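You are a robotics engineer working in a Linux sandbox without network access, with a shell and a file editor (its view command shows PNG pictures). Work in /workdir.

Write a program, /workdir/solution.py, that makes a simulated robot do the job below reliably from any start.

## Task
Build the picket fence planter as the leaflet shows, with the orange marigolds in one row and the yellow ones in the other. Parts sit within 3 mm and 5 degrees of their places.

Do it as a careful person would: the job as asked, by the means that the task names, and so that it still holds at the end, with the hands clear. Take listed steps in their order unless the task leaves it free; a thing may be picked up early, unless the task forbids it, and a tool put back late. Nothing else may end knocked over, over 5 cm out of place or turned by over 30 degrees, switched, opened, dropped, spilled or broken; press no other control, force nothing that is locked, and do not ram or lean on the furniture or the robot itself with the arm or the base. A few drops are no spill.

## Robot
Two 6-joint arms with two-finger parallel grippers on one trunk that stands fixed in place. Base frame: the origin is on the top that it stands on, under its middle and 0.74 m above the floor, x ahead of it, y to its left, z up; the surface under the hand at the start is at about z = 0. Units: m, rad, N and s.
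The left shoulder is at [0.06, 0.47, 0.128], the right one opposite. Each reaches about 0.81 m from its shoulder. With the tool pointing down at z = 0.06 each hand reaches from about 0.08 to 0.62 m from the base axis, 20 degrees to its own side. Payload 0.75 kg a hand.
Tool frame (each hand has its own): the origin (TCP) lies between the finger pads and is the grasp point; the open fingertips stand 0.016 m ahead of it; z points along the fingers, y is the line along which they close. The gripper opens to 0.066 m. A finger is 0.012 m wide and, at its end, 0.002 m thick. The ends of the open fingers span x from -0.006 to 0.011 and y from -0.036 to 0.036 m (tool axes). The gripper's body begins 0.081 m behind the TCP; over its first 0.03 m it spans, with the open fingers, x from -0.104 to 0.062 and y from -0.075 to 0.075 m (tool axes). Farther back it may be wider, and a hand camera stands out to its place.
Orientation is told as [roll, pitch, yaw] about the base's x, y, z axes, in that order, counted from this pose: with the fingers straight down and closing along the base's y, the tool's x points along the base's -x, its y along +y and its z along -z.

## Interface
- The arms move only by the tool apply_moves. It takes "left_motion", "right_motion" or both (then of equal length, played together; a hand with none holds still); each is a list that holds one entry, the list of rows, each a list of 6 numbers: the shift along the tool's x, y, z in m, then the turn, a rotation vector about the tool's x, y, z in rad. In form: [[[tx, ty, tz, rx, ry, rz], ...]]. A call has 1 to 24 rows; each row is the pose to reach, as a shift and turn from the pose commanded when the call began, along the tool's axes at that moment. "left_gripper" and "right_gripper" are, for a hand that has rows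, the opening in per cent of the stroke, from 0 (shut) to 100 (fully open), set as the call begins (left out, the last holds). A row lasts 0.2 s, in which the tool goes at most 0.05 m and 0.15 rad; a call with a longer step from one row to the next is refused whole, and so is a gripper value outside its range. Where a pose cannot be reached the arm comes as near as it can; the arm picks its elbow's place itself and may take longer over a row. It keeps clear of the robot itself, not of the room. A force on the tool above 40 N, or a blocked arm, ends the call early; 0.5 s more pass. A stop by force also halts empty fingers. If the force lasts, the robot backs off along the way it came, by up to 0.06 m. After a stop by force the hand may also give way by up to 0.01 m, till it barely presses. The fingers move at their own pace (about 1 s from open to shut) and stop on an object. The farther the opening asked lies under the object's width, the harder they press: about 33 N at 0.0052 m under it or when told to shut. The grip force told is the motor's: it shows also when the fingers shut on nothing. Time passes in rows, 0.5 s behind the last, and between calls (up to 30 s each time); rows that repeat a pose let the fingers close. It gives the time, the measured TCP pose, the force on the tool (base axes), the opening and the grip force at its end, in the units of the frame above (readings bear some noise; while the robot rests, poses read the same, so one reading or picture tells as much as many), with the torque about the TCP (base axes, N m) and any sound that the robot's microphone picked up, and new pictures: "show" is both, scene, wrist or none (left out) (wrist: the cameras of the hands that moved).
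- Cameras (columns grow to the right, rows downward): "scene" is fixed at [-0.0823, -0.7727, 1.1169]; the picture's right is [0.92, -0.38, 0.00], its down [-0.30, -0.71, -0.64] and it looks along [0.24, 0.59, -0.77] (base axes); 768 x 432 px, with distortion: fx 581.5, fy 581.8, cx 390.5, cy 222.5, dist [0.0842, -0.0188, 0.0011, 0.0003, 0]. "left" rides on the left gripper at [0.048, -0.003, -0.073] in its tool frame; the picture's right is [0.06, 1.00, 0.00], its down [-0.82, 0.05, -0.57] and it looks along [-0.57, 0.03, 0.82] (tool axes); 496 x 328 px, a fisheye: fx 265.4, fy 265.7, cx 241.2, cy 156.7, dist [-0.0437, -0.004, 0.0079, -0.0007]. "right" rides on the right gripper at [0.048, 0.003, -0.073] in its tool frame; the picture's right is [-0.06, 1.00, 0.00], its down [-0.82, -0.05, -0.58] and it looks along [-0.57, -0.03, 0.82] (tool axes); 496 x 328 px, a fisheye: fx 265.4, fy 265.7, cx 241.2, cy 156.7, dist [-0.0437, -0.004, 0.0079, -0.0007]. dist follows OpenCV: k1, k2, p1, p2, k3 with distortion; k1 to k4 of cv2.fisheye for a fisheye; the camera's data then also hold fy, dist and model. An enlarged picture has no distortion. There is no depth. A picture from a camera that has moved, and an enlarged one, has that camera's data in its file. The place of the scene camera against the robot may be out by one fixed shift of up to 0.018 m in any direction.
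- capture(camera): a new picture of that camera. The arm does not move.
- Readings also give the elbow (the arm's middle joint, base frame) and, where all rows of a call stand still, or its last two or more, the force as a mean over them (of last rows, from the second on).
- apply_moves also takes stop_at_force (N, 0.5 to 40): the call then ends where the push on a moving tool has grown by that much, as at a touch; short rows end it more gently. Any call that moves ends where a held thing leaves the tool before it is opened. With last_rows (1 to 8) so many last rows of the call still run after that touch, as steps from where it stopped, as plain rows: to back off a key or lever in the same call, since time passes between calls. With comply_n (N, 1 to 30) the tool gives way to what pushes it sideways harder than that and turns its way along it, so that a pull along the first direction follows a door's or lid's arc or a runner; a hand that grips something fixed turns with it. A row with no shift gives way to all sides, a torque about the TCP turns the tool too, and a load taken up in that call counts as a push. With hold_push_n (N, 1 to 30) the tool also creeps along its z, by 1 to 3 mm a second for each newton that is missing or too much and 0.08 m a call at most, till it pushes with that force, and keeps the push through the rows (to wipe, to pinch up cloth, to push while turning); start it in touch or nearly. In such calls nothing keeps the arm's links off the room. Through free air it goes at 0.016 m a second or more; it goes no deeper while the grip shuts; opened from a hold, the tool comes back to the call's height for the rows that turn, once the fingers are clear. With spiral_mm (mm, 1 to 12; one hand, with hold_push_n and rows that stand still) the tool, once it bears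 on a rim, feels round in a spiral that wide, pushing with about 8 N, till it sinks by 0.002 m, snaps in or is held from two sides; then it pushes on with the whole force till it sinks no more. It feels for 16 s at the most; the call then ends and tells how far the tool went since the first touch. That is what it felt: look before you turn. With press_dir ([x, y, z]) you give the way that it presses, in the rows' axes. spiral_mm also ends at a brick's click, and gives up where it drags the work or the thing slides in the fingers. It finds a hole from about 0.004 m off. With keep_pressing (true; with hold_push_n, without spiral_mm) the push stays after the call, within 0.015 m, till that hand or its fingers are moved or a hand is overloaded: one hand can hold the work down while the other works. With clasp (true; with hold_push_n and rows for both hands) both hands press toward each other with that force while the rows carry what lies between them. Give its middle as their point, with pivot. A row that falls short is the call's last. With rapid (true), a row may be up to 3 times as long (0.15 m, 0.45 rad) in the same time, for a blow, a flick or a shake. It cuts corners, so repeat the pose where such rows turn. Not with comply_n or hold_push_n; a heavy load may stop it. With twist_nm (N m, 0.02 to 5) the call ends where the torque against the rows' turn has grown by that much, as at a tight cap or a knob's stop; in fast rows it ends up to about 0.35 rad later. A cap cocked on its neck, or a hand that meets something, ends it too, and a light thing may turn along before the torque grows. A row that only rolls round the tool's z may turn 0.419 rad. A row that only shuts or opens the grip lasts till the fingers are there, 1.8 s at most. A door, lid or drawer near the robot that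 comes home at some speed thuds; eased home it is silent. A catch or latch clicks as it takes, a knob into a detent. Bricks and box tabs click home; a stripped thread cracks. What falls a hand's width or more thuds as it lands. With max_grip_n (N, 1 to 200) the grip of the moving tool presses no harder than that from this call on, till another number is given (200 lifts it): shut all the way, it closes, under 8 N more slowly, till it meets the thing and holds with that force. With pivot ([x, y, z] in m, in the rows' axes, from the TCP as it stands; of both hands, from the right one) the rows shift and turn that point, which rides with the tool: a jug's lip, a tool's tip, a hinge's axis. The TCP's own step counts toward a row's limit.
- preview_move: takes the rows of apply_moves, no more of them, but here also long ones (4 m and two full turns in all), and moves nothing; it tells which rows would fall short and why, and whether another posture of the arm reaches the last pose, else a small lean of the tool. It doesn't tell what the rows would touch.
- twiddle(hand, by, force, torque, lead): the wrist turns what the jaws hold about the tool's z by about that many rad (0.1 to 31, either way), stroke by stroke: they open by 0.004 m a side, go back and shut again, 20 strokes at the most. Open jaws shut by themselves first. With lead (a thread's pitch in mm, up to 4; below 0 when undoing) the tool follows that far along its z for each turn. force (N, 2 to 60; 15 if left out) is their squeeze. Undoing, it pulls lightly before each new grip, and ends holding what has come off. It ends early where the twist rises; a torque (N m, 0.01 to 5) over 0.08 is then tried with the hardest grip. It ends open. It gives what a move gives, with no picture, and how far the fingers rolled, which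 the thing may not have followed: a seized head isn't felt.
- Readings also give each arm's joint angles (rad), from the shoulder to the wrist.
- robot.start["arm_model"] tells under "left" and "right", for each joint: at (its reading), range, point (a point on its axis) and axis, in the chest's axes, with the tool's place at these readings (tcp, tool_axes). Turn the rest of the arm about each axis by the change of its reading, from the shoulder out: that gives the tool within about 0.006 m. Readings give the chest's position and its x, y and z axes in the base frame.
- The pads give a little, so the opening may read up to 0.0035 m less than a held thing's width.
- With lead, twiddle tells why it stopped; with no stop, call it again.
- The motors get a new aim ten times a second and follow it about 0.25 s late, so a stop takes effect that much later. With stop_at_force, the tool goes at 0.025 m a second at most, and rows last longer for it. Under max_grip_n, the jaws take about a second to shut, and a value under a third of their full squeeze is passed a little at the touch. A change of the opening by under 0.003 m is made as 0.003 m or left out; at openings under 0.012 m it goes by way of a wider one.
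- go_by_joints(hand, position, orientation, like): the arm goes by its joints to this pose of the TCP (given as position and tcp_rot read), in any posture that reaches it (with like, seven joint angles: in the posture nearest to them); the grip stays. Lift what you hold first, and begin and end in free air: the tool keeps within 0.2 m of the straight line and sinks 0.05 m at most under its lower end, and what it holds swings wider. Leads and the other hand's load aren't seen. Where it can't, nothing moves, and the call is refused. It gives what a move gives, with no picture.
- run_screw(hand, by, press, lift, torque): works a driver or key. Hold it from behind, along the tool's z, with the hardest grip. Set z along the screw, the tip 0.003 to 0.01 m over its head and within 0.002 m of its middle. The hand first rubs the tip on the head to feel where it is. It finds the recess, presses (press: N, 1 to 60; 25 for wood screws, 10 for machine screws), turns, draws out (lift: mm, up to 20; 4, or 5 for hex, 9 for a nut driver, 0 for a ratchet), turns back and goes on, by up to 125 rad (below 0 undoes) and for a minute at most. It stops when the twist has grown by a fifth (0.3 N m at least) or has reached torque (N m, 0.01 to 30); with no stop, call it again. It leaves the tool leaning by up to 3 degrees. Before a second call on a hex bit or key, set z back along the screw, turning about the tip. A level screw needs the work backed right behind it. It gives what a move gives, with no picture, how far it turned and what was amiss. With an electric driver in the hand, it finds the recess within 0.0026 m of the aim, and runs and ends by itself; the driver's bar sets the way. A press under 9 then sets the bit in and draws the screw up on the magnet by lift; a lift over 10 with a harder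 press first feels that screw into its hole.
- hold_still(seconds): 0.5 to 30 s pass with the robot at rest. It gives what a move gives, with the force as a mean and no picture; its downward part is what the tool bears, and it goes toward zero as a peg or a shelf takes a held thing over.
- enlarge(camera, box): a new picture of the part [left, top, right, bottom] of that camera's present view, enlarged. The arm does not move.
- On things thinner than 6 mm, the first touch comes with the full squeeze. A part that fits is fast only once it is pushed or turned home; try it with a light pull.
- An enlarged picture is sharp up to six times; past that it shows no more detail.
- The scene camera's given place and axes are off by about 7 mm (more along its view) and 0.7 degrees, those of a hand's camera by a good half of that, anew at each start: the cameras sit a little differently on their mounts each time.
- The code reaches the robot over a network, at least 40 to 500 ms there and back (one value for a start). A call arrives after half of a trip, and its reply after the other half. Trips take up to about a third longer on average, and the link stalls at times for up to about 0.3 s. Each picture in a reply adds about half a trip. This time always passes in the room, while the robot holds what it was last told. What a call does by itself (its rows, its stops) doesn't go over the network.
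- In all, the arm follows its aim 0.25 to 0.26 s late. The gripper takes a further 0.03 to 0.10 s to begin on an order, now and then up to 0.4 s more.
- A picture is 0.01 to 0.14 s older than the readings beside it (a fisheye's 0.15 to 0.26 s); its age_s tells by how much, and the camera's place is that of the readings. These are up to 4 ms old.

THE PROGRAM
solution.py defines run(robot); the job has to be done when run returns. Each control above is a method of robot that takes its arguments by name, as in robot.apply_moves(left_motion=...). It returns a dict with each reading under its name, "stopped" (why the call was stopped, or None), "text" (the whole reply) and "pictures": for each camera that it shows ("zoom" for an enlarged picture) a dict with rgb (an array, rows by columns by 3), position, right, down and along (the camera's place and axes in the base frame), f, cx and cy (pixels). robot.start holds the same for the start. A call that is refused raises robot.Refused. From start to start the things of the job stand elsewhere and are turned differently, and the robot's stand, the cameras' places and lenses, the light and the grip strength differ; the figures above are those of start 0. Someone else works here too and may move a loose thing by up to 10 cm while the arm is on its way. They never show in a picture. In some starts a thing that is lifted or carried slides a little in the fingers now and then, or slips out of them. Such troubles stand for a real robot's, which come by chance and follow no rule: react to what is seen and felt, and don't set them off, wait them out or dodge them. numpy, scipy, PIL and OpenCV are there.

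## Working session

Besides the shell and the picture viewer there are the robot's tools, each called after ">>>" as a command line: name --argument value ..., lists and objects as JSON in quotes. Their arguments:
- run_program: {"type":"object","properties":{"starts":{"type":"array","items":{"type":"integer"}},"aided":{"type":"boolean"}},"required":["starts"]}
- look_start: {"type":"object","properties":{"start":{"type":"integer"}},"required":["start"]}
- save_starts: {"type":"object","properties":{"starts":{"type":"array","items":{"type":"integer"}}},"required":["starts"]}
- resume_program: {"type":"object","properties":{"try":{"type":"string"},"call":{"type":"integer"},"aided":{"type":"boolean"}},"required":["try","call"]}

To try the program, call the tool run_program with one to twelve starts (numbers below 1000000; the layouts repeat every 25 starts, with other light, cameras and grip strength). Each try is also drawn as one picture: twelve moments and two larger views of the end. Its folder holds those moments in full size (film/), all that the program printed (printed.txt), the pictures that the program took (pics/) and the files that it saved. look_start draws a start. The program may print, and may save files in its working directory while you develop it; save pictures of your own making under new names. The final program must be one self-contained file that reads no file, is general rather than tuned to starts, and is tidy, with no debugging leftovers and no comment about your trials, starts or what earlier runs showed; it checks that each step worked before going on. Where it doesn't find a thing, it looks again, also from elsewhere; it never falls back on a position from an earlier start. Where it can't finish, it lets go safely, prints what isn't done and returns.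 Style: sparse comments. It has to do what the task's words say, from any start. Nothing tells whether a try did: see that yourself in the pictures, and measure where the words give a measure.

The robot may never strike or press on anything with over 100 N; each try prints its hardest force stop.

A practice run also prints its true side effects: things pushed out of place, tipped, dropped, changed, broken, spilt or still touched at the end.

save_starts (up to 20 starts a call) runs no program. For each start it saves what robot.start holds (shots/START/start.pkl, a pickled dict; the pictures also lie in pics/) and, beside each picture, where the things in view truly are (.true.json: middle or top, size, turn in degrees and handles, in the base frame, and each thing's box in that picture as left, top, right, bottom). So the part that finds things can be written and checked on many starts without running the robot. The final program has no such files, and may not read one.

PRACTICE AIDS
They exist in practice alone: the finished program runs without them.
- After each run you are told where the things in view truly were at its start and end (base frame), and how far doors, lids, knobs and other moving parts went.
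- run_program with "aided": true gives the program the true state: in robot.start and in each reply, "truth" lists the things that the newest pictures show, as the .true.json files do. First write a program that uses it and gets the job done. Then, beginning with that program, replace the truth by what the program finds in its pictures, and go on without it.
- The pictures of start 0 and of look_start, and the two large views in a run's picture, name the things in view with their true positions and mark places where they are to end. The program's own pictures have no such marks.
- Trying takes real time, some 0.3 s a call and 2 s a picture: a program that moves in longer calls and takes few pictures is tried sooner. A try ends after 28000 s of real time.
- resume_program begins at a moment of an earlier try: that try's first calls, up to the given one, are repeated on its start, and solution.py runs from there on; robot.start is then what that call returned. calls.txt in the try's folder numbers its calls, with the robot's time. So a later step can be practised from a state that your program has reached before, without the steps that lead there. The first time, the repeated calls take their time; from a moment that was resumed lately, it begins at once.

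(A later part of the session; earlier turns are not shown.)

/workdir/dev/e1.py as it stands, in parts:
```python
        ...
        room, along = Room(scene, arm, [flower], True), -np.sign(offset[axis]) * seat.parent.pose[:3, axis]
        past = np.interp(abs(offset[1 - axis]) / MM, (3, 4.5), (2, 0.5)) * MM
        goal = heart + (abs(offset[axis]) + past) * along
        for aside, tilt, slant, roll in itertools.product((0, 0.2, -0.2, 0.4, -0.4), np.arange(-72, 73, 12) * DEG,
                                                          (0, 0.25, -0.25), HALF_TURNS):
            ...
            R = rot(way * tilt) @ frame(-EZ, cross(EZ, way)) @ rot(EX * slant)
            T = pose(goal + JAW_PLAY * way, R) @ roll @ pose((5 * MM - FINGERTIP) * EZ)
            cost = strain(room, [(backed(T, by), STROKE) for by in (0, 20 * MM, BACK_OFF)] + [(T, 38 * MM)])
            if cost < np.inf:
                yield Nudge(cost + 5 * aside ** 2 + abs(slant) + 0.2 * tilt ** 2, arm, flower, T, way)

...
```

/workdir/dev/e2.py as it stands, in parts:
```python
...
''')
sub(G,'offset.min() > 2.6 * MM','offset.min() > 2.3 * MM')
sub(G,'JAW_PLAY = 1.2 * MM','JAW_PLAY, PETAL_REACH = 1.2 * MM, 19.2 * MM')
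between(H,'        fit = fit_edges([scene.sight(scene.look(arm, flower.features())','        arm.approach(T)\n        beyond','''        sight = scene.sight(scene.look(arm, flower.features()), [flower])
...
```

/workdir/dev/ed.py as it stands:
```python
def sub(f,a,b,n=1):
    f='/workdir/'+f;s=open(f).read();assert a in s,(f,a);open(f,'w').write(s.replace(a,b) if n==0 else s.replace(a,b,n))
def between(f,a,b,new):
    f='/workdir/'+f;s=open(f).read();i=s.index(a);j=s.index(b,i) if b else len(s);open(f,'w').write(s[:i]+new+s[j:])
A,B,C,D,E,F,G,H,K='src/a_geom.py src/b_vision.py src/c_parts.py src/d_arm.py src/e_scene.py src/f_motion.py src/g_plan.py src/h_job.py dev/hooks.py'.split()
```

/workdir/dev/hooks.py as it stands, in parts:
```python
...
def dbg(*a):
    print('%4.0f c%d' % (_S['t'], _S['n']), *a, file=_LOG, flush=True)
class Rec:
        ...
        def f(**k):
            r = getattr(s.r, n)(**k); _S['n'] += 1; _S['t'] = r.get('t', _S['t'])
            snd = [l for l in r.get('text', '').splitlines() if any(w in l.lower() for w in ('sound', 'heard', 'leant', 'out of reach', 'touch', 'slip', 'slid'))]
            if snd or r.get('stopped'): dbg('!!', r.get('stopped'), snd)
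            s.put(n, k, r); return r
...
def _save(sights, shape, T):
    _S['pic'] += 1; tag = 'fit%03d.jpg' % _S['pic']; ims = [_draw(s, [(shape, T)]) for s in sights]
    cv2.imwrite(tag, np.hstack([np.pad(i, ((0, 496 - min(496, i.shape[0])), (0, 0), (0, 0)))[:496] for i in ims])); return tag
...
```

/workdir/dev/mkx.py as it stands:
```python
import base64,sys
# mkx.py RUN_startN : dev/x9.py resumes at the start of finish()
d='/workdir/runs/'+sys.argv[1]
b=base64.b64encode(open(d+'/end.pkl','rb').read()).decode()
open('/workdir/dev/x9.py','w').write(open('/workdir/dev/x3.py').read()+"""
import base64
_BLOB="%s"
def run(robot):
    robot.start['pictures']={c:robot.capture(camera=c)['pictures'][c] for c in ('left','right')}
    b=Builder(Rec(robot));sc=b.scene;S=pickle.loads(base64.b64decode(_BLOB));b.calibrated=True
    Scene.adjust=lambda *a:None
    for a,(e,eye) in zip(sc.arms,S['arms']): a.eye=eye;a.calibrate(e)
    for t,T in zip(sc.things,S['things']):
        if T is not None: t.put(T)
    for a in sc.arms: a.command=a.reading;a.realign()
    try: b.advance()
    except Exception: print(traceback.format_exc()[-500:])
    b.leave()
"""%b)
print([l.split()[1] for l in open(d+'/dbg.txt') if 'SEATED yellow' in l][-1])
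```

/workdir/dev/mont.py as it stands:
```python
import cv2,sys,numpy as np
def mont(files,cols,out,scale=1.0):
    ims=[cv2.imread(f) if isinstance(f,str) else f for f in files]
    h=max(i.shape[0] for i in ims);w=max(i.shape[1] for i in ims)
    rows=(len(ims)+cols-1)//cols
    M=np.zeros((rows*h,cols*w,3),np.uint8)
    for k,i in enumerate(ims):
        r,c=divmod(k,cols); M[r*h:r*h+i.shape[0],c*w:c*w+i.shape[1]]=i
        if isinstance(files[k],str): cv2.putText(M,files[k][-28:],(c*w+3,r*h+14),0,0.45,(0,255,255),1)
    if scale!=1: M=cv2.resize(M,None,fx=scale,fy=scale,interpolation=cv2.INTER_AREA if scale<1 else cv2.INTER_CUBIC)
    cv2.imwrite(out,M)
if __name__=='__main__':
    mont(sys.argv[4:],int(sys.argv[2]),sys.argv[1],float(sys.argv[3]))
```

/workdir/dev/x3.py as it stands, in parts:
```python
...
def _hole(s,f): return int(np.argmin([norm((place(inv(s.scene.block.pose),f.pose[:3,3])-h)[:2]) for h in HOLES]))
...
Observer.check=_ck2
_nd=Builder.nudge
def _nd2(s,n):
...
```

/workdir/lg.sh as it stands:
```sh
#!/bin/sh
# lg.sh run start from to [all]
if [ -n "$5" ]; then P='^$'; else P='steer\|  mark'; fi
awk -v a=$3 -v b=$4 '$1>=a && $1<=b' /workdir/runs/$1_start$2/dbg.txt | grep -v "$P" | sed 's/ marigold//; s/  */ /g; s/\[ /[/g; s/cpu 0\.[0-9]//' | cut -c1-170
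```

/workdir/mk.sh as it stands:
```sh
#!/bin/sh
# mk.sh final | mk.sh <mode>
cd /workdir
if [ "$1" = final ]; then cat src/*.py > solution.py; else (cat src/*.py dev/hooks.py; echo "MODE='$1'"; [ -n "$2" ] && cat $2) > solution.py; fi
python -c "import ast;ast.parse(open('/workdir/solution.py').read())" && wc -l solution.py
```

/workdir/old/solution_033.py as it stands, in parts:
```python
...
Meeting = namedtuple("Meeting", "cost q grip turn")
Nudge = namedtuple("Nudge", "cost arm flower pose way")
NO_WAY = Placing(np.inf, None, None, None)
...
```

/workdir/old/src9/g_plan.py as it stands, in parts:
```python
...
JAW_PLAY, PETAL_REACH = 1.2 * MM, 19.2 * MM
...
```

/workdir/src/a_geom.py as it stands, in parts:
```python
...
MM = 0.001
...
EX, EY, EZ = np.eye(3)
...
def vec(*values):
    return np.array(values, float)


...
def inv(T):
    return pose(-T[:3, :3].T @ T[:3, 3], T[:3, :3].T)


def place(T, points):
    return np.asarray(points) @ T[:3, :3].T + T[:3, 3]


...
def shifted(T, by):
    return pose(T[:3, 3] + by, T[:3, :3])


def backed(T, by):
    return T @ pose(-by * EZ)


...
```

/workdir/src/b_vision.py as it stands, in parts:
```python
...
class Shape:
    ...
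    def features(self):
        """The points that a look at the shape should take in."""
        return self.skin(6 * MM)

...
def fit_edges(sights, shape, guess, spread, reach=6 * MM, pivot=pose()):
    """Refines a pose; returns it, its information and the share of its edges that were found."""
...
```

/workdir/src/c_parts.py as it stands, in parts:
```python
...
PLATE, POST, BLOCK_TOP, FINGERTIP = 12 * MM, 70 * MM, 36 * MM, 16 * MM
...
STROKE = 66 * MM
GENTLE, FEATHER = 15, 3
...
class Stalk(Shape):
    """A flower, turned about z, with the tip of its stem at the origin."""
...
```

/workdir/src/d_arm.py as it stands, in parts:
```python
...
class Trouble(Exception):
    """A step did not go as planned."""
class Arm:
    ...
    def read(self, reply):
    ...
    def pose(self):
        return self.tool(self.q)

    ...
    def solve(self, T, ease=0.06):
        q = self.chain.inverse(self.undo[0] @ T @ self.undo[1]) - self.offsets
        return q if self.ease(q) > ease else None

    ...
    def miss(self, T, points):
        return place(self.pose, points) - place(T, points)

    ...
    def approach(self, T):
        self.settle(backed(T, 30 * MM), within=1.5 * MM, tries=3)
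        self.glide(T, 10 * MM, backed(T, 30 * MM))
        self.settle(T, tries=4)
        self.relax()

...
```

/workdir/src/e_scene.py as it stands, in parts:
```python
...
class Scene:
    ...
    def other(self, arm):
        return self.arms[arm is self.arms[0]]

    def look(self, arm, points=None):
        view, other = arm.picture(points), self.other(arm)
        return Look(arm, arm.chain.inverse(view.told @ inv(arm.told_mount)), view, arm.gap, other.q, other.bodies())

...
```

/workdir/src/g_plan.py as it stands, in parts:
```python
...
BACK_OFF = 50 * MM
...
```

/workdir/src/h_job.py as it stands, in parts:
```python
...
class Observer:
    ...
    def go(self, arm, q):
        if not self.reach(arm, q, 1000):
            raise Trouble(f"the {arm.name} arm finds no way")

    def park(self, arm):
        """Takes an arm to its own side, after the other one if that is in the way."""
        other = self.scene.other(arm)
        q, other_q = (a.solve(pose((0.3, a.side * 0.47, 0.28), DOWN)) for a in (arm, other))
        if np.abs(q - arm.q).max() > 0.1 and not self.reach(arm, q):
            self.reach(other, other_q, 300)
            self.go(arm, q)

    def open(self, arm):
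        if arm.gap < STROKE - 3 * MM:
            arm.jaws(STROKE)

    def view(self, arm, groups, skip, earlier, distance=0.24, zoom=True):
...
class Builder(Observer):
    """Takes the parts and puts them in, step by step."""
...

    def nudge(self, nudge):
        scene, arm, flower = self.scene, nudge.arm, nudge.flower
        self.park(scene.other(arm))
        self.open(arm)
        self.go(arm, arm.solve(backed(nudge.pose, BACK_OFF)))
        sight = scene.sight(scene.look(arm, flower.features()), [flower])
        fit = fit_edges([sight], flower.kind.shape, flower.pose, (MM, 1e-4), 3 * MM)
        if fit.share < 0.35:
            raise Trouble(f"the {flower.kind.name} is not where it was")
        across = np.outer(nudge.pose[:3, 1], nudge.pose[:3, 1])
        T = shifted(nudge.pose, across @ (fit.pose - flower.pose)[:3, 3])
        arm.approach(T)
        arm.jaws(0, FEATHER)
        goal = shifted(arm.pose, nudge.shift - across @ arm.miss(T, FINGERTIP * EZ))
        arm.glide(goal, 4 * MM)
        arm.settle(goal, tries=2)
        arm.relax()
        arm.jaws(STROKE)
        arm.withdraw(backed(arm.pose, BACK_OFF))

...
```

```bash
cd /workdir && ./lg.sh 034 132 1400 1505 all | grep "steer\|jaws" | sed 's/steer //; s/\] \[.*\] \(\[.*\]\) \[.*/] \1/' | tail -48; grep "mark base" runs/034_start132/dbg.txt | sed 's/  */ /g' | cut -d' ' -f1,9- | head -12
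```

```text
1408 c19 settle z 131.2 [-1.2 0.2 -4.8] [-19. 6.]
1409 c20 settle z 131.2 [0.4 0.2 -0.6] [-14. -10.]
1414 c22 jaws -> right gap 28.3 
1415 c23 glide z 130.6 [1.7 -1.7 2.2] [14. -8.]
1416 c24 glide z 130.6 [0.2 -1.8 2. ] [10. -9.]
1417 c25 glide z 130.6 [0.8 -1.2 0.4] [11. -10.]
1418 c26 glide z 130.6 [1.7 -0.4 0.1] [17. -7.]
1419 c27 settle z 130.6 [0.2 1. -0.2] [-16. 7.]
1420 c28 settle z 130.6 [-1.1 0.1 -0.3] [-24. 3.]
1422 c30 jaws -> right gap 66.0 
1423 c31 glide z 139.6 [-0.6 0.6 -0.9] [-22. -7.]
1424 c32 glide z 149.4 [-1.2 0.7 -1.1] [-24. -11.]
1425 c33 glide z 159.2 [-1.6 1.1 -3.1] [-35. -14.]
1426 c34 glide z 169.0 [-0.8 -0.3 -4.4] [-26. -12.]
1427 c35 glide z 178.7 [-0.1 -0.2 -3.1] [-18. -9.]
1444 c45 settle z 160.0 [-0.1 0.8 -9.9] [16. 8.]
1446 c46 settle z 160.0 [2.3 -0.3 -6.2] [-26. -12.]
1447 c47 settle z 160.0 [1.8 -0.7 -5.7] [-27. -11.]
1448 c48 glide z 150.2 [0.2 -1.6 0.6] [0. 8.]
1449 c49 glide z 140.4 [-1.6 0.6 -0.3] [20. 11.]
1450 c50 glide z 130.6 [-0.3 1. 1.4] [20. 8.]
1451 c51 settle z 130.6 [-0.4 0.6 -2.4] [-19. -0.]
1452 c52 settle z 130.6 [-0.3 0.4 -2.1] [-23. -10.]
1457 c54 jaws -> right gap 31.2 
1458 c55 glide z 128.3 [-0.4 1.4 0.1] [22. -2.]
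1458 c56 glide z 128.3 [-0.4 0.6 -0. ] [32. -2.]
1460 c58 jaws -> right gap 66.0 
1462 c59 glide z 139.0 [1.1 -1.2 6.2] [-24. -11.]
1463 c60 glide z 148.7 [0.4 -0.6 1.5] [-7. -10.]
1464 c61 glide z 158.5 [-0.8 -0.9 1.8] [-26. -6.]
1465 c62 glide z 168.3 [-0. 0.5 -1.1] [-13. -10.]
1466 c63 glide z 178.0 [0.1 -0.1 0.2] [-27. -12.]
1484 c73 settle z 159.8 [0.5 -0.6 -13.8] [20. 11.]
1485 c74 settle z 159.8 [1.5 1. -6.2] [-20. -10.]
1486 c75 settle z 159.8 [-0.7 -0.7 -1.6] [-18. 8.]
1487 c76 glide z 150.0 [-0.5 0.4 -1. ] [9. 6.]
1488 c77 glide z 140.2 [-0.2 0. -3. ] [12. 5.]
1489 c78 glide z 130.5 [0.5 0. -0.7] [14. 8.]
1494 c80 jaws -> right gap 31.7 
1495 c81 glide z 129.3 [-0.4 0.8 -1.7] [-20. 7.]
1496 c82 glide z 129.3 [-0.1 -0.2 -2. ] [-17. 8.]
1496 c83 glide z 129.3 [-0.5 -0.5 -1.1] [-22. 8.]
1498 c85 jaws -> right gap 65.5 
1500 c86 glide z 137.5 [0.8 0.4 -1.4] [-29. -11.]
1501 c87 glide z 147.3 [0.8 0.1 -2.5] [-30. -12.]
1502 c88 glide z 157.1 [-0.1 -0.2 -3.7] [-21. -10.]
1503 c89 glide z 166.8 [0.4 -1.1 -2.6] [-29. -13.]
1504 c90 glide z 176.6 [1. -0.8 -3.6] [-28. -12.]
1382 [-0.2 -0. 0.2 -0.4 0.1 1.2] 
1391 [-0.3 0.7 -0.9 6.7 2.7 -1.7] 
1431 [ 0.1 -0.6 -0. 1.1 -3.1 3.5] 
1436 [ 0.4 -0.5 -0.2 1. -0.7 1.7] 
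1470 [ 0.3 -0.8 0. 0.3 -1.7 3.4] 
1476 [ 0.1 -0.8 -0. 1. -1. -2. ] 
1506 [-0.2 -0.3 -0.1 -1.1 -0.2 4.3] 
1512 [-0.2 -0.4 0.2 0.3 2.7 0.1] 
1551 [0.5 0.8 0.7 6. 1.7 5.1] 
1556 [-0.5 -1.8 -0.1 -0.9 1.3 -3.3] 
1595 [ 0. 0.7 0.4 2.9 -5.4 0.8] 
1599 [ 0.9 -1.5 0.3 -2.7 -1.6 -6.9] 
```

```bash
cd /workdir && cp old/src9/*.py src/ && cd dev && python - <<'EOF'
from ed import *
sub(G,'"cost arm flower pose way")','"cost arm flower pose way travel")')
sub(G,'JAW_PLAY, PETAL_REACH = 1.2 * MM, 19.2 * MM','JAW_PLAY, PETAL_REACH = 2.5 * MM, 19.2 * MM')
sub(G,'''        past = np.interp(abs(offset[1 - axis]) / MM, (3, 4.5), (2, 0.5)) * MM
        goal = heart + (abs(offset[axis]) + past) * along
''','''        lean = np.interp(abs(offset[axis]) / MM, (0, 3.2, 4.2), (0, 3.2, 5.6)) * MM
        travel = lean + np.interp(abs(offset[1 - axis]) / MM, (3, 4.5), (2, 0.3)) * MM
''')
sub(G,'T = pose(goal + JAW_PLAY * way, R)','T = pose(heart + travel * along + JAW_PLAY * way, R)')
sub(G,'arm, flower, T, way)','arm, flower, T, way, travel)')
between(H,'    def nudge(self, nudge):','        arm.jaws(STROKE)\n        arm.withdraw','''    def head_shift(self, nudge):
        """How far along the nudge's way the hand's camera finds the head from where it was."""
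        scene, flower = self.scene, nudge.flower
        heart = flower.kind.shape.heart * EZ
        sight = scene.sight(scene.look(nudge.arm, flower.features()), [flower])
        fit = fit_edges([sight], flower.kind.shape, flower.pose, (2 * MM, 1e-4), 5 * MM)
        if fit.share < 0.35:
            raise Trouble(f"the {flower.kind.name} is not where it was")
        return nudge.way @ (place(inv(sight.camera) @ fit.pose, heart) @ sight.camera[:3, :3].T + sight.camera[:3, 3] - place(flower.pose, heart))

    def nudge(self, nudge):
        """Pushes a head part of the way, looks how far it went and pushes the rest."""
        arm = nudge.arm
        self.park(self.scene.other(arm))
        self.open(arm)
        self.go(arm, arm.solve(backed(nudge.pose, BACK_OFF)))
        T = shifted(nudge.pose, nudge.way * self.head_shift(nudge))
        arm.approach(T)
        before = self.head_shift(nudge)
        beyond = JAW_PLAY + arm.miss(T, FINGERTIP * EZ) @ nudge.way
        opening = 2 * (PETAL_REACH + beyond + 0.6 * nudge.travel)
        arm.jaws(opening, FEATHER)
        arm.jaws(opening - 2 * (nudge.travel + before - self.head_shift(nudge)), FEATHER)
''')
sub(H,"(place(inv(sight.camera) @ fit.pose, heart) @ sight.camera[:3, :3].T + sight.camera[:3, 3] - place(flower.pose, heart))","(fit.pose - flower.pose)[:3, 3]")
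sub(H,"        heart = flower.kind.shape.heart * EZ\n        sight =","        sight =")
s=open('x3.py').read()
s=s[:s.index('_nd=Builder.nudge')]+'''_nd=Builder.nudge;_hs=Builder.head_shift;_N=[]
def _hs2(s,n):
    _S['fits']=[];sg=s.scene.sight;got=[];s.scene.sight=lambda *a:got.append(sg(*a)) or got[-1]
    try: r=_hs(s,n)
    finally: del s.scene.sight;f=_S['fits'][-1];tag=_save(got,n.flower.kind.shape,f.pose)
    _N.append('%.1f/g%.1f/s%.0f'%(r*1000,n.arm.gap*1000,f.share*100));_S['tag']=tag;return r
Builder.head_shift=_hs2
def _nd2(s,n):
    _N.clear();a=n.arm;j=a.jaws
    def jaws(o,*f):
        last=o==STROKE and len(_N)==3
        if last: s.head_shift(n)
        j(o,*f)
        if last: s.head_shift(n)
    a.jaws=jaws
    try: _nd(s,n)
    finally: del a.jaws
    dbg('NUDGE',_hole(s,n.flower),n.arm.name,'cost %.1f way'%n.cost,(n.way@s.scene.block.pose[:3,:3])[:2].round(1),'by %.1f'%(1000*n.travel),*_N,_S['tag'])
Builder.nudge=_nd2
'''
open('x3.py','w').write(s)
EOF
python mkx.py 030_start132; cd .. && ./mk.sh full dev/x9.py; sed -n 16,60p src/c_parts.py
```

```text
c794
2210 solution.py
class Stalk(Shape):
    """A flower, turned about z, with the tip of its stem at the origin."""
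    STEM = 2.45
    CALYX = [(-39, STEM), (-33.5, 5.8), (-25.5, 7.2)]
    HEAD = [(-25.5, 7.2), (-23.7, 13.8), (-19, 17), (-14, 18.2), (-9, 17), (-5, 14), (-1.8, 9.3), (0, 3)]
    BALL = vec(18.2, 18.2, 13.5) * MM

    def __init__(self, colour, length, flatten=1.0):
        stem = np.array([(0, 0.7), (4, self.STEM), (length + self.CALYX[0][0], self.STEM)])
        parts = [stem, np.add(self.CALYX, (length, 0)), np.add(self.HEAD, (length, 0))]
        super().__init__([turned(part) for part in parts])
        self.colour, self.neck, self.heart = colour, stem[-1, 0] * MM, (length - 13.5) * MM
        rings = []
        for part, step, rough in zip(parts, (2.5, 1.5), (0, 0.2)):
            for a, b in zip(part, part[1:]):
                slope = np.arctan2(*(b - a)[::-1])
                rings += [(*p * MM, slope, rough * MM, side) for side in (1, -1)
                          for p in np.linspace(a, b, 3 + int(norm(b - a) / step))[1:-1]]
        self.rings, self.scale = np.array(rings), vec(1, flatten, 1)
        self.features = np.vstack([np.outer(np.linspace(0, 1, 30) ** 1.4 * self.neck, EZ), self.skin(30 * MM)])
        if flatten == 1:
            self.gripped = Stalk(colour, length, 0.75)

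    def outline(self, eye):
        eye = eye / self.scale
        z, r, slope, rough, side = self.rings.T[..., None]
        cosine = (r + np.tan(slope) * (eye[2] - z)) / (np.hypot(*eye[:2]) + 1e-9)
        a = np.arctan2(eye[1], eye[0]) + side * np.arccos(np.clip(cosine, -1, 1))
        out = np.hstack([np.cos(a), np.sin(a), 0 * a])
        far = (eye - self.heart * EZ) / self.BALL
        rim = circle(48) @ frame(far, vec(0.31, 0.57, 0.76)).T
        points = np.vstack([out * r + z * EZ, self.heart * EZ + unit(rim + far / (far @ far)) * self.BALL])
        along = np.vstack([side * (out * np.sin(slope) + np.cos(slope) * EZ), unit(cross(far, rim) * self.BALL)])
        seen = np.append(np.abs(cosine) < 1, [True] * len(rim)) & ~self.hides(eye, points, -0.3 * MM)
        return points[seen] * self.scale, unit(along[seen] * self.scale), np.append(rough, [0.7 * MM] * len(rim))[seen]

    def likeness(self, view, line, inward, rough):
        """How well the colours on both sides of an edge suit the flower."""
        petals = view.mask(self.colour)
        head = sample(petals, line + 2 * inward) * (1 - 0.85 * sample(petals, line - 4 * inward))
        return np.where(rough > 0.5 * MM, head, 0.4 + 0.6 * sample(view.mask("green"), line + 2 * inward))


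class Fingertips(Shape):
    """The edges of the fingertips that the hand's own camera sees against the table."""
```

>>> resume_program --try "030_start132" --call 794 --aided true

```text
start 132: the program ran to its end; ended at 1418 s after 31 calls; force stops 0; side effects: none; picture: runs/035_start132/film.png
truly, at the start (base frame, m): planter base middle [0.461, -0.051, 0.035], turned -122.0 degrees; stem block middle [0.296, -0.096, 0.018], turned -96.0 degrees; long fence panel middle [0.247, 0.281, 0.043], turned -123.0 degrees; long fence panel middle [0.294, 0.25, 0.043], turned -123.0 degrees; short fence panel middle [0.459, -0.357, 0.043], turned -84.0 degrees; short fence panel middle [0.515, -0.351, 0.043], turned -84.0 degrees; plastic marigold middle [0.17, -0.089, 0.012], turned 122.0 degrees; plastic marigold middle [0.287, 0.029, 0.01], turned -93.0 degrees; plastic marigold middle [0.215, 0.079, 0.011], turned -130.0 degrees; plastic marigold middle [0.52, -0.214, 0.01], turned -79.0 degrees; plastic marigold middle [0.178, -0.357, 0.011], turned 52.0 degrees; plastic marigold middle [0.116, -0.201, 0.011], turned 64.0 degrees; flower stand middle [0.35, -0.22, 0.02], turned 3.0 degrees; flower stand middle [0.307, 0.123, 0.02], turned -4.0 degrees; long panel holder middle [0.27, 0.265, 0.01], turned -123.0 degrees; short panel holder middle [0.487, -0.354, 0.01], turned -84.0 degrees
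truly, at the end (base frame, m): planter base middle [0.462, -0.049, 0.035], turned -123.0 degrees; stem block middle [0.462, -0.048, 0.03], turned -123.0 degrees; long fence panel middle [0.428, -0.026, 0.047], turned -123.0 degrees; long fence panel middle [0.498, -0.071, 0.047], turned -123.0 degrees; short fence panel middle [0.51, 0.024, 0.047], turned 147.0 degrees; short fence panel middle [0.415, -0.122, 0.047], turned 147.0 degrees; plastic marigold middle [0.482, 0.011, 0.067], turned -33.0 degrees; plastic marigold middle [0.443, -0.114, 0.082], turned 44.0 degrees; plastic marigold middle [0.429, -0.071, 0.067], turned 146.0 degrees; plastic marigold middle [0.471, -0.072, 0.082], turned -123.0 degrees; plastic marigold middle [0.456, -0.029, 0.067], turned 95.0 degrees; plastic marigold middle [0.498, -0.03, 0.082], turned 66.0 degrees; long panel holder middle [0.273, 0.264, 0.01], turned -123.0 degrees; short panel holder middle [0.493, -0.354, 0.01], turned -84.0 degrees; flower stand middle [0.35, -0.22, 0.02], turned 3.0 degrees; flower stand middle [0.307, 0.123, 0.02], turned -4.0 degrees
ion.py", line 2193, in _nd2
    try: _nd(s,n)
         ~~~^^^^^
  File "solution.py", line 1910, in nudge
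    arm.jaws(STROKE)
    ~~~~~~~~^^^^^^^^
  File "solution.py", line 2189, in jaws
    if last: s.head_shift(n)
             ~~~~~~~~~~~~^^^
  File "solution.py", line 2181, in _hs2
    try: r=_hs(s,n)
           ~~~^^^^^
  File "solution.py", line 1894, in head_shift
    raise Trouble(f"the {flower.kind.name} is not where it was")
<run_path>.Trouble: the orange marigold is not where it was
```

```bash
cd /workdir && ./lg.sh 035 132 1400 1505 | tail -6; cd dev; python - <<'EOF'
import glob,cv2
from mont import mont
F=sorted(glob.glob('/workdir/runs/035_start132/fit*.jpg'))[-4:]
mont([cv2.resize(cv2.imread(f),(370,370),interpolation=cv2.INTER_AREA) for f in F],4,'/workdir/pics/pv.png')
EOF
```

```text
1413 c25 jaws -> right gap 51.0 
1414 c27 jaws -> right gap 41.1 
1414 c28 TROUBLE the orange is not where it was ['_nd2', 'nudge', 'jaws', '_hs2', 'head_shift']
```

View /workdir/pics/pv.png

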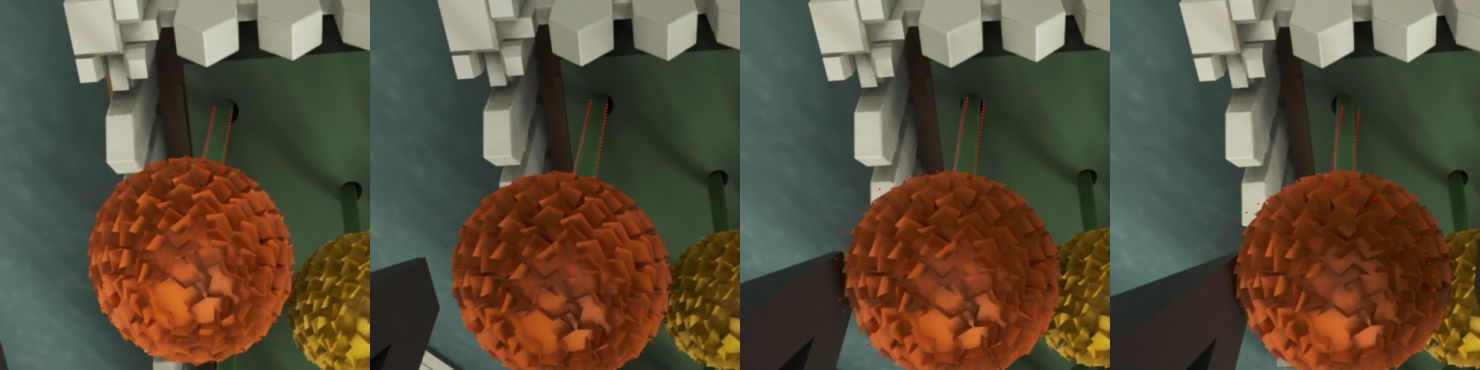

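```bash
cd /workdir/dev && grep -n "^def fit_edges" -A48 ../src/b_vision.py | cut -d- -f2- | cut -c1-170 && python - <<'EOF'
from ed import *
sub(H,"(2 * MM, 1e-4), 5 * MM)","vec(MM, MM, MM, 0.02, 0.02, 1e-4), 6 * MM, pose(BLOCK_TOP / 2 * EZ))")
sub(H,"        return nudge.way @ (fit.pose - flower.pose)[:3, 3]","        return nudge.way @ place(fit.pose - flower.pose, flower.kind.shape.heart * EZ)")
EOF
cd .. && ./mk.sh full dev/x9.py
```

```text
252:def fit_edges(sights, shape, guess, spread, reach=6 * MM, pivot=pose()):
    """Refines a pose; returns it, its information and the share of its edges that were found."""
    spread = adjoint(pivot) * np.repeat(spread, 6 // len(spread))
    stiff = np.linalg.inv(spread @ spread.T)
    T = search_edges(sights, shape, guess, spread, reach) if reach else guess
    for coarse in (1.2 * MM, 0.7 * MM):
        measured = measure_edges(sights, shape, T, 3 * MM)
        if measured is None:
            return Fit(guess, np.zeros((6, 6)), 0.0, 0)
        J, gain, rough, offset, strength = measured
        drift, x, rows = untwist(inv(guess) @ T), np.zeros(6), np.arange(len(J))
        for fine in np.geomspace(coarse, coarse / 2, 5):
            width = np.maximum((fine + rough) * gain, 0.6 + 0.4 * fine / MM)
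            vote = strength * np.exp(-0.5 * ((offset - (J @ x)[:, None]) / width[:, None]) ** 2)
            best = vote.argmax(axis=1)
            found = vote[rows, best]
            weight = found / np.maximum(width, 1.0) ** 2
            info = J.T @ (J * weight[:, None])
            x = np.linalg.solve(info + stiff, J.T @ (weight * offset[rows, best]) - stiff @ drift)
        T = T @ twist(x)
    return Fit(T, info, found.mean(), len(found))
2210 solution.py
```

>>> resume_program --try "030_start132" --call 794 --aided true

```text
start 132: the program ran to its end; ended at 1554 s after 136 calls; force stops 0; side effects: none; picture: runs/036_start132/film.png
truly, at the start (base frame, m): planter base middle [0.461, -0.051, 0.035], turned -122.0 degrees; stem block middle [0.296, -0.096, 0.018], turned -96.0 degrees; long fence panel middle [0.247, 0.281, 0.043], turned -123.0 degrees; long fence panel middle [0.294, 0.25, 0.043], turned -123.0 degrees; short fence panel middle [0.459, -0.357, 0.043], turned -84.0 degrees; short fence panel middle [0.515, -0.351, 0.043], turned -84.0 degrees; plastic marigold middle [0.17, -0.089, 0.012], turned 122.0 degrees; plastic marigold middle [0.287, 0.029, 0.01], turned -93.0 degrees; plastic marigold middle [0.215, 0.079, 0.011], turned -130.0 degrees; plastic marigold middle [0.52, -0.214, 0.01], turned -79.0 degrees; plastic marigold middle [0.178, -0.357, 0.011], turned 52.0 degrees; plastic marigold middle [0.116, -0.201, 0.011], turned 64.0 degrees; flower stand middle [0.35, -0.22, 0.02], turned 3.0 degrees; flower stand middle [0.307, 0.123, 0.02], turned -4.0 degrees; long panel holder middle [0.27, 0.265, 0.01], turned -123.0 degrees; short panel holder middle [0.487, -0.354, 0.01], turned -84.0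 degrees
truly, at the end (base frame, m): planter base middle [0.462, -0.049, 0.035], turned -123.0 degrees; stem block middle [0.462, -0.048, 0.03], turned -123.0 degrees; long fence panel middle [0.428, -0.026, 0.047], turned -123.0 degrees; long fence panel middle [0.498, -0.071, 0.047], turned -123.0 degrees; short fence panel middle [0.51, 0.024, 0.047], turned 147.0 degrees; short fence panel middle [0.415, -0.122, 0.047], turned 147.0 degrees; plastic marigold middle [0.482, 0.011, 0.067], turned -33.0 degrees; plastic marigold middle [0.44, -0.112, 0.082], turned 42.0 degrees; plastic marigold middle [0.429, -0.071, 0.067], turned 146.0 degrees; plastic marigold middle [0.468, -0.07, 0.082], turned -124.0 degrees; plastic marigold middle [0.456, -0.029, 0.067], turned 95.0 degrees; plastic marigold middle [0.495, -0.028, 0.082], turned 65.0 degrees; long panel holder middle [0.273, 0.264, 0.01], turned -123.0 degrees; short panel holder middle [0.493, -0.354, 0.01], turned -84.0 degrees; flower stand middle [0.35, -0.22, 0.02], turned 3.0 degrees; flower stand middle [0.307, 0.123, 0.02], turned -4.0 degrees
```

```bash
cd /workdir && grep "LEAN\|NUDGE\|TROUBLE\|!!" runs/036_start132/dbg.txt | sed 's/  */ /g' | cut -c1-190
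```

```text
1391 c10 LEAN 3[-6.2 -4.9] 4[-5.8 -5.9] 5[-6. -6.2] true 3[-3.2 -2.5]4 4[-2.7 -3.1]4 5[-2.8 -2.9]4
1418 c31 NUDGE 3 right cost 0.0 way [0. 1.] by 5.9 -0.5/g66.0/s79 -0.8/g66.0/s75 -0.3/g51.0/s72 5.2/g41.1/s73 5.2/g66.0/s78 fit008.jpg
1428 c38 LEAN 3[-6.1 0.4] 4[-6. -5.7] 5[-5.6 -6.6] true 3[-3.2 1.1]3 4[-2.7 -3.1]4 5[-2.8 -2.9]4
1453 c59 NUDGE 4 right cost 0.0 way [0. 1.] by 5.9 0.4/g66.0/s69 0.2/g66.0/s66 5.3/g51.0/s70 5.3/g51.0/s70 5.2/g66.0/s71 fit016.jpg
1468 c67 LEAN 3[-6.3 -0.3] 4[-6.2 -1.5] 5[-6.3 -6.9] true 3[-3.2 1.1]3 4[-2.7 0.5]3 5[-2.8 -2.9]4
1491 c88 NUDGE 5 right cost 0.0 way [0. 1.] by 5.9 1.2/g66.0/s78 1.2/g66.0/s72 5.0/g51.0/s73 5.0/g47.1/s68 5.1/g66.0/s70 fit024.jpg
1500 c95 LEAN 3[-5.7 -0.1] 4[-6. -1.1] 5[-6.4 -2.8] true 3[-3.2 1.1]3 4[-2.7 0.5]3 5[-3. -0.7]3
1524 c117 NUDGE 5 right cost 0.0 way [0. 1.] by 3.1 0.5/g66.0/s73 0.5/g66.0/s71 0.9/g48.1/s68 4.0/g43.9/s67 4.1/g66.0/s72 fit032.jpg
1532 c124 LEAN 3[-5.7 0.1] 4[-6. -1.] 5[-6.9 0.9] true 3[-3.2 1.1]3 4[-2.7 0.5]3 5[-2.8 0.7]3
```

```bash
cd /workdir/dev && python - <<'EOF'
from ed import *
sub(G,'JAW_PLAY, PETAL_REACH = 2.5 * MM, 19.2 * MM','JAW_PLAY, JAW_STEP = 3 * MM, 3.2 * MM')
sub(G,'(3, 4.5), (2, 0.3))','(3, 4.5), (0.6, -1.3))')
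sub(G,'offset.min() > 2.3 * MM','offset.min() > 2.5 * MM')
sub(H,'"""Pushes a head part of the way, looks how far it went and pushes the rest."""','"""Closes the jaws step by step, till one finger has pushed the head far enough."""')
between(H,'        T = shifted(nudge.pose, nudge.way * self.head_shift(nudge))','        arm.jaws(STROKE)\n        arm.withdraw','''        arm.approach(shifted(nudge.pose, nudge.way * self.head_shift(nudge)))
        goal = self.head_shift(nudge) + nudge.travel
        for opening in np.arange(STROKE - 2 * JAW_STEP, 2 * Stalk.BALL[0], -JAW_STEP):
            arm.jaws(opening, FEATHER)
            if self.head_shift(nudge) > goal:
                break
''')
s=open('x3.py').read()
s=s.replace("last=o==STROKE and len(_N)==3\n        if last: s.head_shift(n)\n","last=o==STROKE and len(_N)>2\n").replace("'%.1f/g%.1f/s%.0f'%(r*1000,n.arm.gap*1000,f.share*100)","(r*1000,f.share)").replace("*_N,_S","np.round(np.array(_N)[2:,0]-_N[1][0],1),'sh %.2f'%np.array(_N)[:,1].min(),_S")
open('x3.py','w').write(s)
EOF
python mkx.py 030_start132; cd .. && ./mk.sh full dev/x9.py
```

```text
c794
2208 solution.py
```

>>> resume_program --try "030_start132" --call 794 --aided true

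```text
start 132: the program ran to its end; ended at 1538 s after 134 calls; force stops 0; side effects: none; picture: runs/037_start132/film.png
truly, at the start (base frame, m): planter base middle [0.461, -0.051, 0.035], turned -122.0 degrees; stem block middle [0.296, -0.096, 0.018], turned -96.0 degrees; long fence panel middle [0.247, 0.281, 0.043], turned -123.0 degrees; long fence panel middle [0.294, 0.25, 0.043], turned -123.0 degrees; short fence panel middle [0.459, -0.357, 0.043], turned -84.0 degrees; short fence panel middle [0.515, -0.351, 0.043], turned -84.0 degrees; plastic marigold middle [0.17, -0.089, 0.012], turned 122.0 degrees; plastic marigold middle [0.287, 0.029, 0.01], turned -93.0 degrees; plastic marigold middle [0.215, 0.079, 0.011], turned -130.0 degrees; plastic marigold middle [0.52, -0.214, 0.01], turned -79.0 degrees; plastic marigold middle [0.178, -0.357, 0.011], turned 52.0 degrees; plastic marigold middle [0.116, -0.201, 0.011], turned 64.0 degrees; flower stand middle [0.35, -0.22, 0.02], turned 3.0 degrees; flower stand middle [0.307, 0.123, 0.02], turned -4.0 degrees; long panel holder middle [0.27, 0.265, 0.01], turned -123.0 degrees; short panel holder middle [0.487, -0.354, 0.01], turned -84.0 degrees
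truly, at the end (base frame, m): planter base middle [0.462, -0.049, 0.035], turned -123.0 degrees; stem block middle [0.462, -0.048, 0.03], turned -123.0 degrees; long fence panel middle [0.428, -0.026, 0.047], turned -123.0 degrees; long fence panel middle [0.498, -0.071, 0.047], turned -123.0 degrees; short fence panel middle [0.51, 0.024, 0.047], turned 147.0 degrees; short fence panel middle [0.415, -0.122, 0.047], turned 147.0 degrees; plastic marigold middle [0.482, 0.011, 0.067], turned -33.0 degrees; plastic marigold middle [0.441, -0.112, 0.082], turned 42.0 degrees; plastic marigold middle [0.429, -0.071, 0.067], turned 146.0 degrees; plastic marigold middle [0.468, -0.07, 0.082], turned -124.0 degrees; plastic marigold middle [0.456, -0.029, 0.067], turned 95.0 degrees; plastic marigold middle [0.495, -0.028, 0.082], turned 66.0 degrees; long panel holder middle [0.273, 0.264, 0.01], turned -123.0 degrees; short panel holder middle [0.493, -0.354, 0.01], turned -84.0 degrees; flower stand middle [0.35, -0.22, 0.02], turned 3.0 degrees; flower stand middle [0.307, 0.123, 0.02], turned -4.0 degrees
```

```bash
cd /workdir && grep "LEAN\|NUDGE\|TROUBLE\|!!" runs/037_start132/dbg.txt | sed 's/  */ /g' | cut -c1-190
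```

```text
1391 c10 LEAN 3[-5.7 -4.4] 4[-5.7 -5.3] 5[-6.2 -5.9] true 3[-3.2 -2.5]4 4[-2.7 -3.1]4 5[-2.8 -2.9]4
1425 c42 NUDGE 3 right cost 0.0 way [0. 1.] by 4.3 [-0. -0. -0.1 0. 1.5 5.3 5.4] sh 0.66 fit012.jpg
1436 c50 LEAN 3[-6.6 -0.9] 4[-5.9 -6.7] 5[-6. -6.5] true 3[-2.6 0.3]3 4[-2.7 -3.1]4 5[-2.8 -2.9]4
1464 c75 NUDGE 4 right cost 0.0 way [0. 1.] by 4.3 [-0. -0. -0.1 5. 5. ] sh 0.66 fit022.jpg
1472 c82 LEAN 3[-5.5 -0.3] 4[-6.2 -1.9] 5[-6. -6.7] true 3[-2.6 0.3]3 4[-2.7 0.5]3 5[-2.8 -2.9]4
1503 c114 NUDGE 5 right cost 0.0 way [0. 1.] by 4.3 [0. 0. 0.1 0.1 2. 6.4 6.3] sh 0.70 fit034.jpg
1511 c121 LEAN 3[-5.4 -0.5] 4[-6.1 -2.1] 5[-6. -0.2] true 3[-2.6 0.3]3 4[-2.7 0.5]3 5[-2.8 0.7]3
```

```bash
cd /workdir/dev && python - <<'EOF'
from ed import *
sub(G,'(3, 4.5), (0.6, -1.3))','(3, 4.5), (0, -1.8))')
sub(G,'offset.min() > 2.5 * MM','offset.min() > 3 * MM')
EOF
cd .. && diff src old/src9 | grep '^<' ; ./mk.sh full dev/x3.py
```

```text
< Nudge = namedtuple("Nudge", "cost arm flower pose way travel")
< JAW_PLAY, JAW_STEP = 3 * MM, 3.2 * MM
<     return offset.min() > 3 * MM and norm(offset) > 5.3 * MM
<         lean = np.interp(abs(offset[axis]) / MM, (0, 3.2, 4.2), (0, 3.2, 5.6)) * MM
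<         travel = lean + np.interp(abs(offset[1 - axis]) / MM, (3, 4.5), (0, -1.8)) * MM
<             T = pose(heart + travel * along + JAW_PLAY * way, R) @ roll @ pose((5 * MM - FINGERTIP) * EZ)
<                 yield Nudge(cost + 5 * aside ** 2 + abs(slant) + 0.2 * tilt ** 2, arm, flower, T, way, travel)
<     def head_shift(self, nudge):
<         """How far along the nudge's way the hand's camera finds the head from where it was."""
<         scene, flower = self.scene, nudge.flower
<         sight = scene.sight(scene.look(nudge.arm, flower.features()), [flower])
<         fit = fit_edges([sight], flower.kind.shape, flower.pose, vec(MM, MM, MM, 0.02, 0.02, 1e-4), 6 * MM, pose(BLOCK_TOP / 2 * EZ))
<         if fit.share < 0.35:
<             raise Trouble(f"the {flower.kind.name} is not where it was")
<         return nudge.way @ place(fit.pose - flower.pose, flower.kind.shape.heart * EZ)
< 
<         """Closes the jaws step by step, till one finger has pushed the head far enough."""
<         arm = nudge.arm
<         self.park(self.scene.other(arm))
<         arm.approach(shifted(nudge.pose, nudge.way * self.head_shift(nudge)))
<         goal = self.head_shift(nudge) + nudge.travel
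<         for opening in np.arange(STROKE - 2 * JAW_STEP, 2 * Stalk.BALL[0], -JAW_STEP):
<             arm.jaws(opening, FEATHER)
<             if self.head_shift(nudge) > goal:
<                 break
2194 solution.py
```

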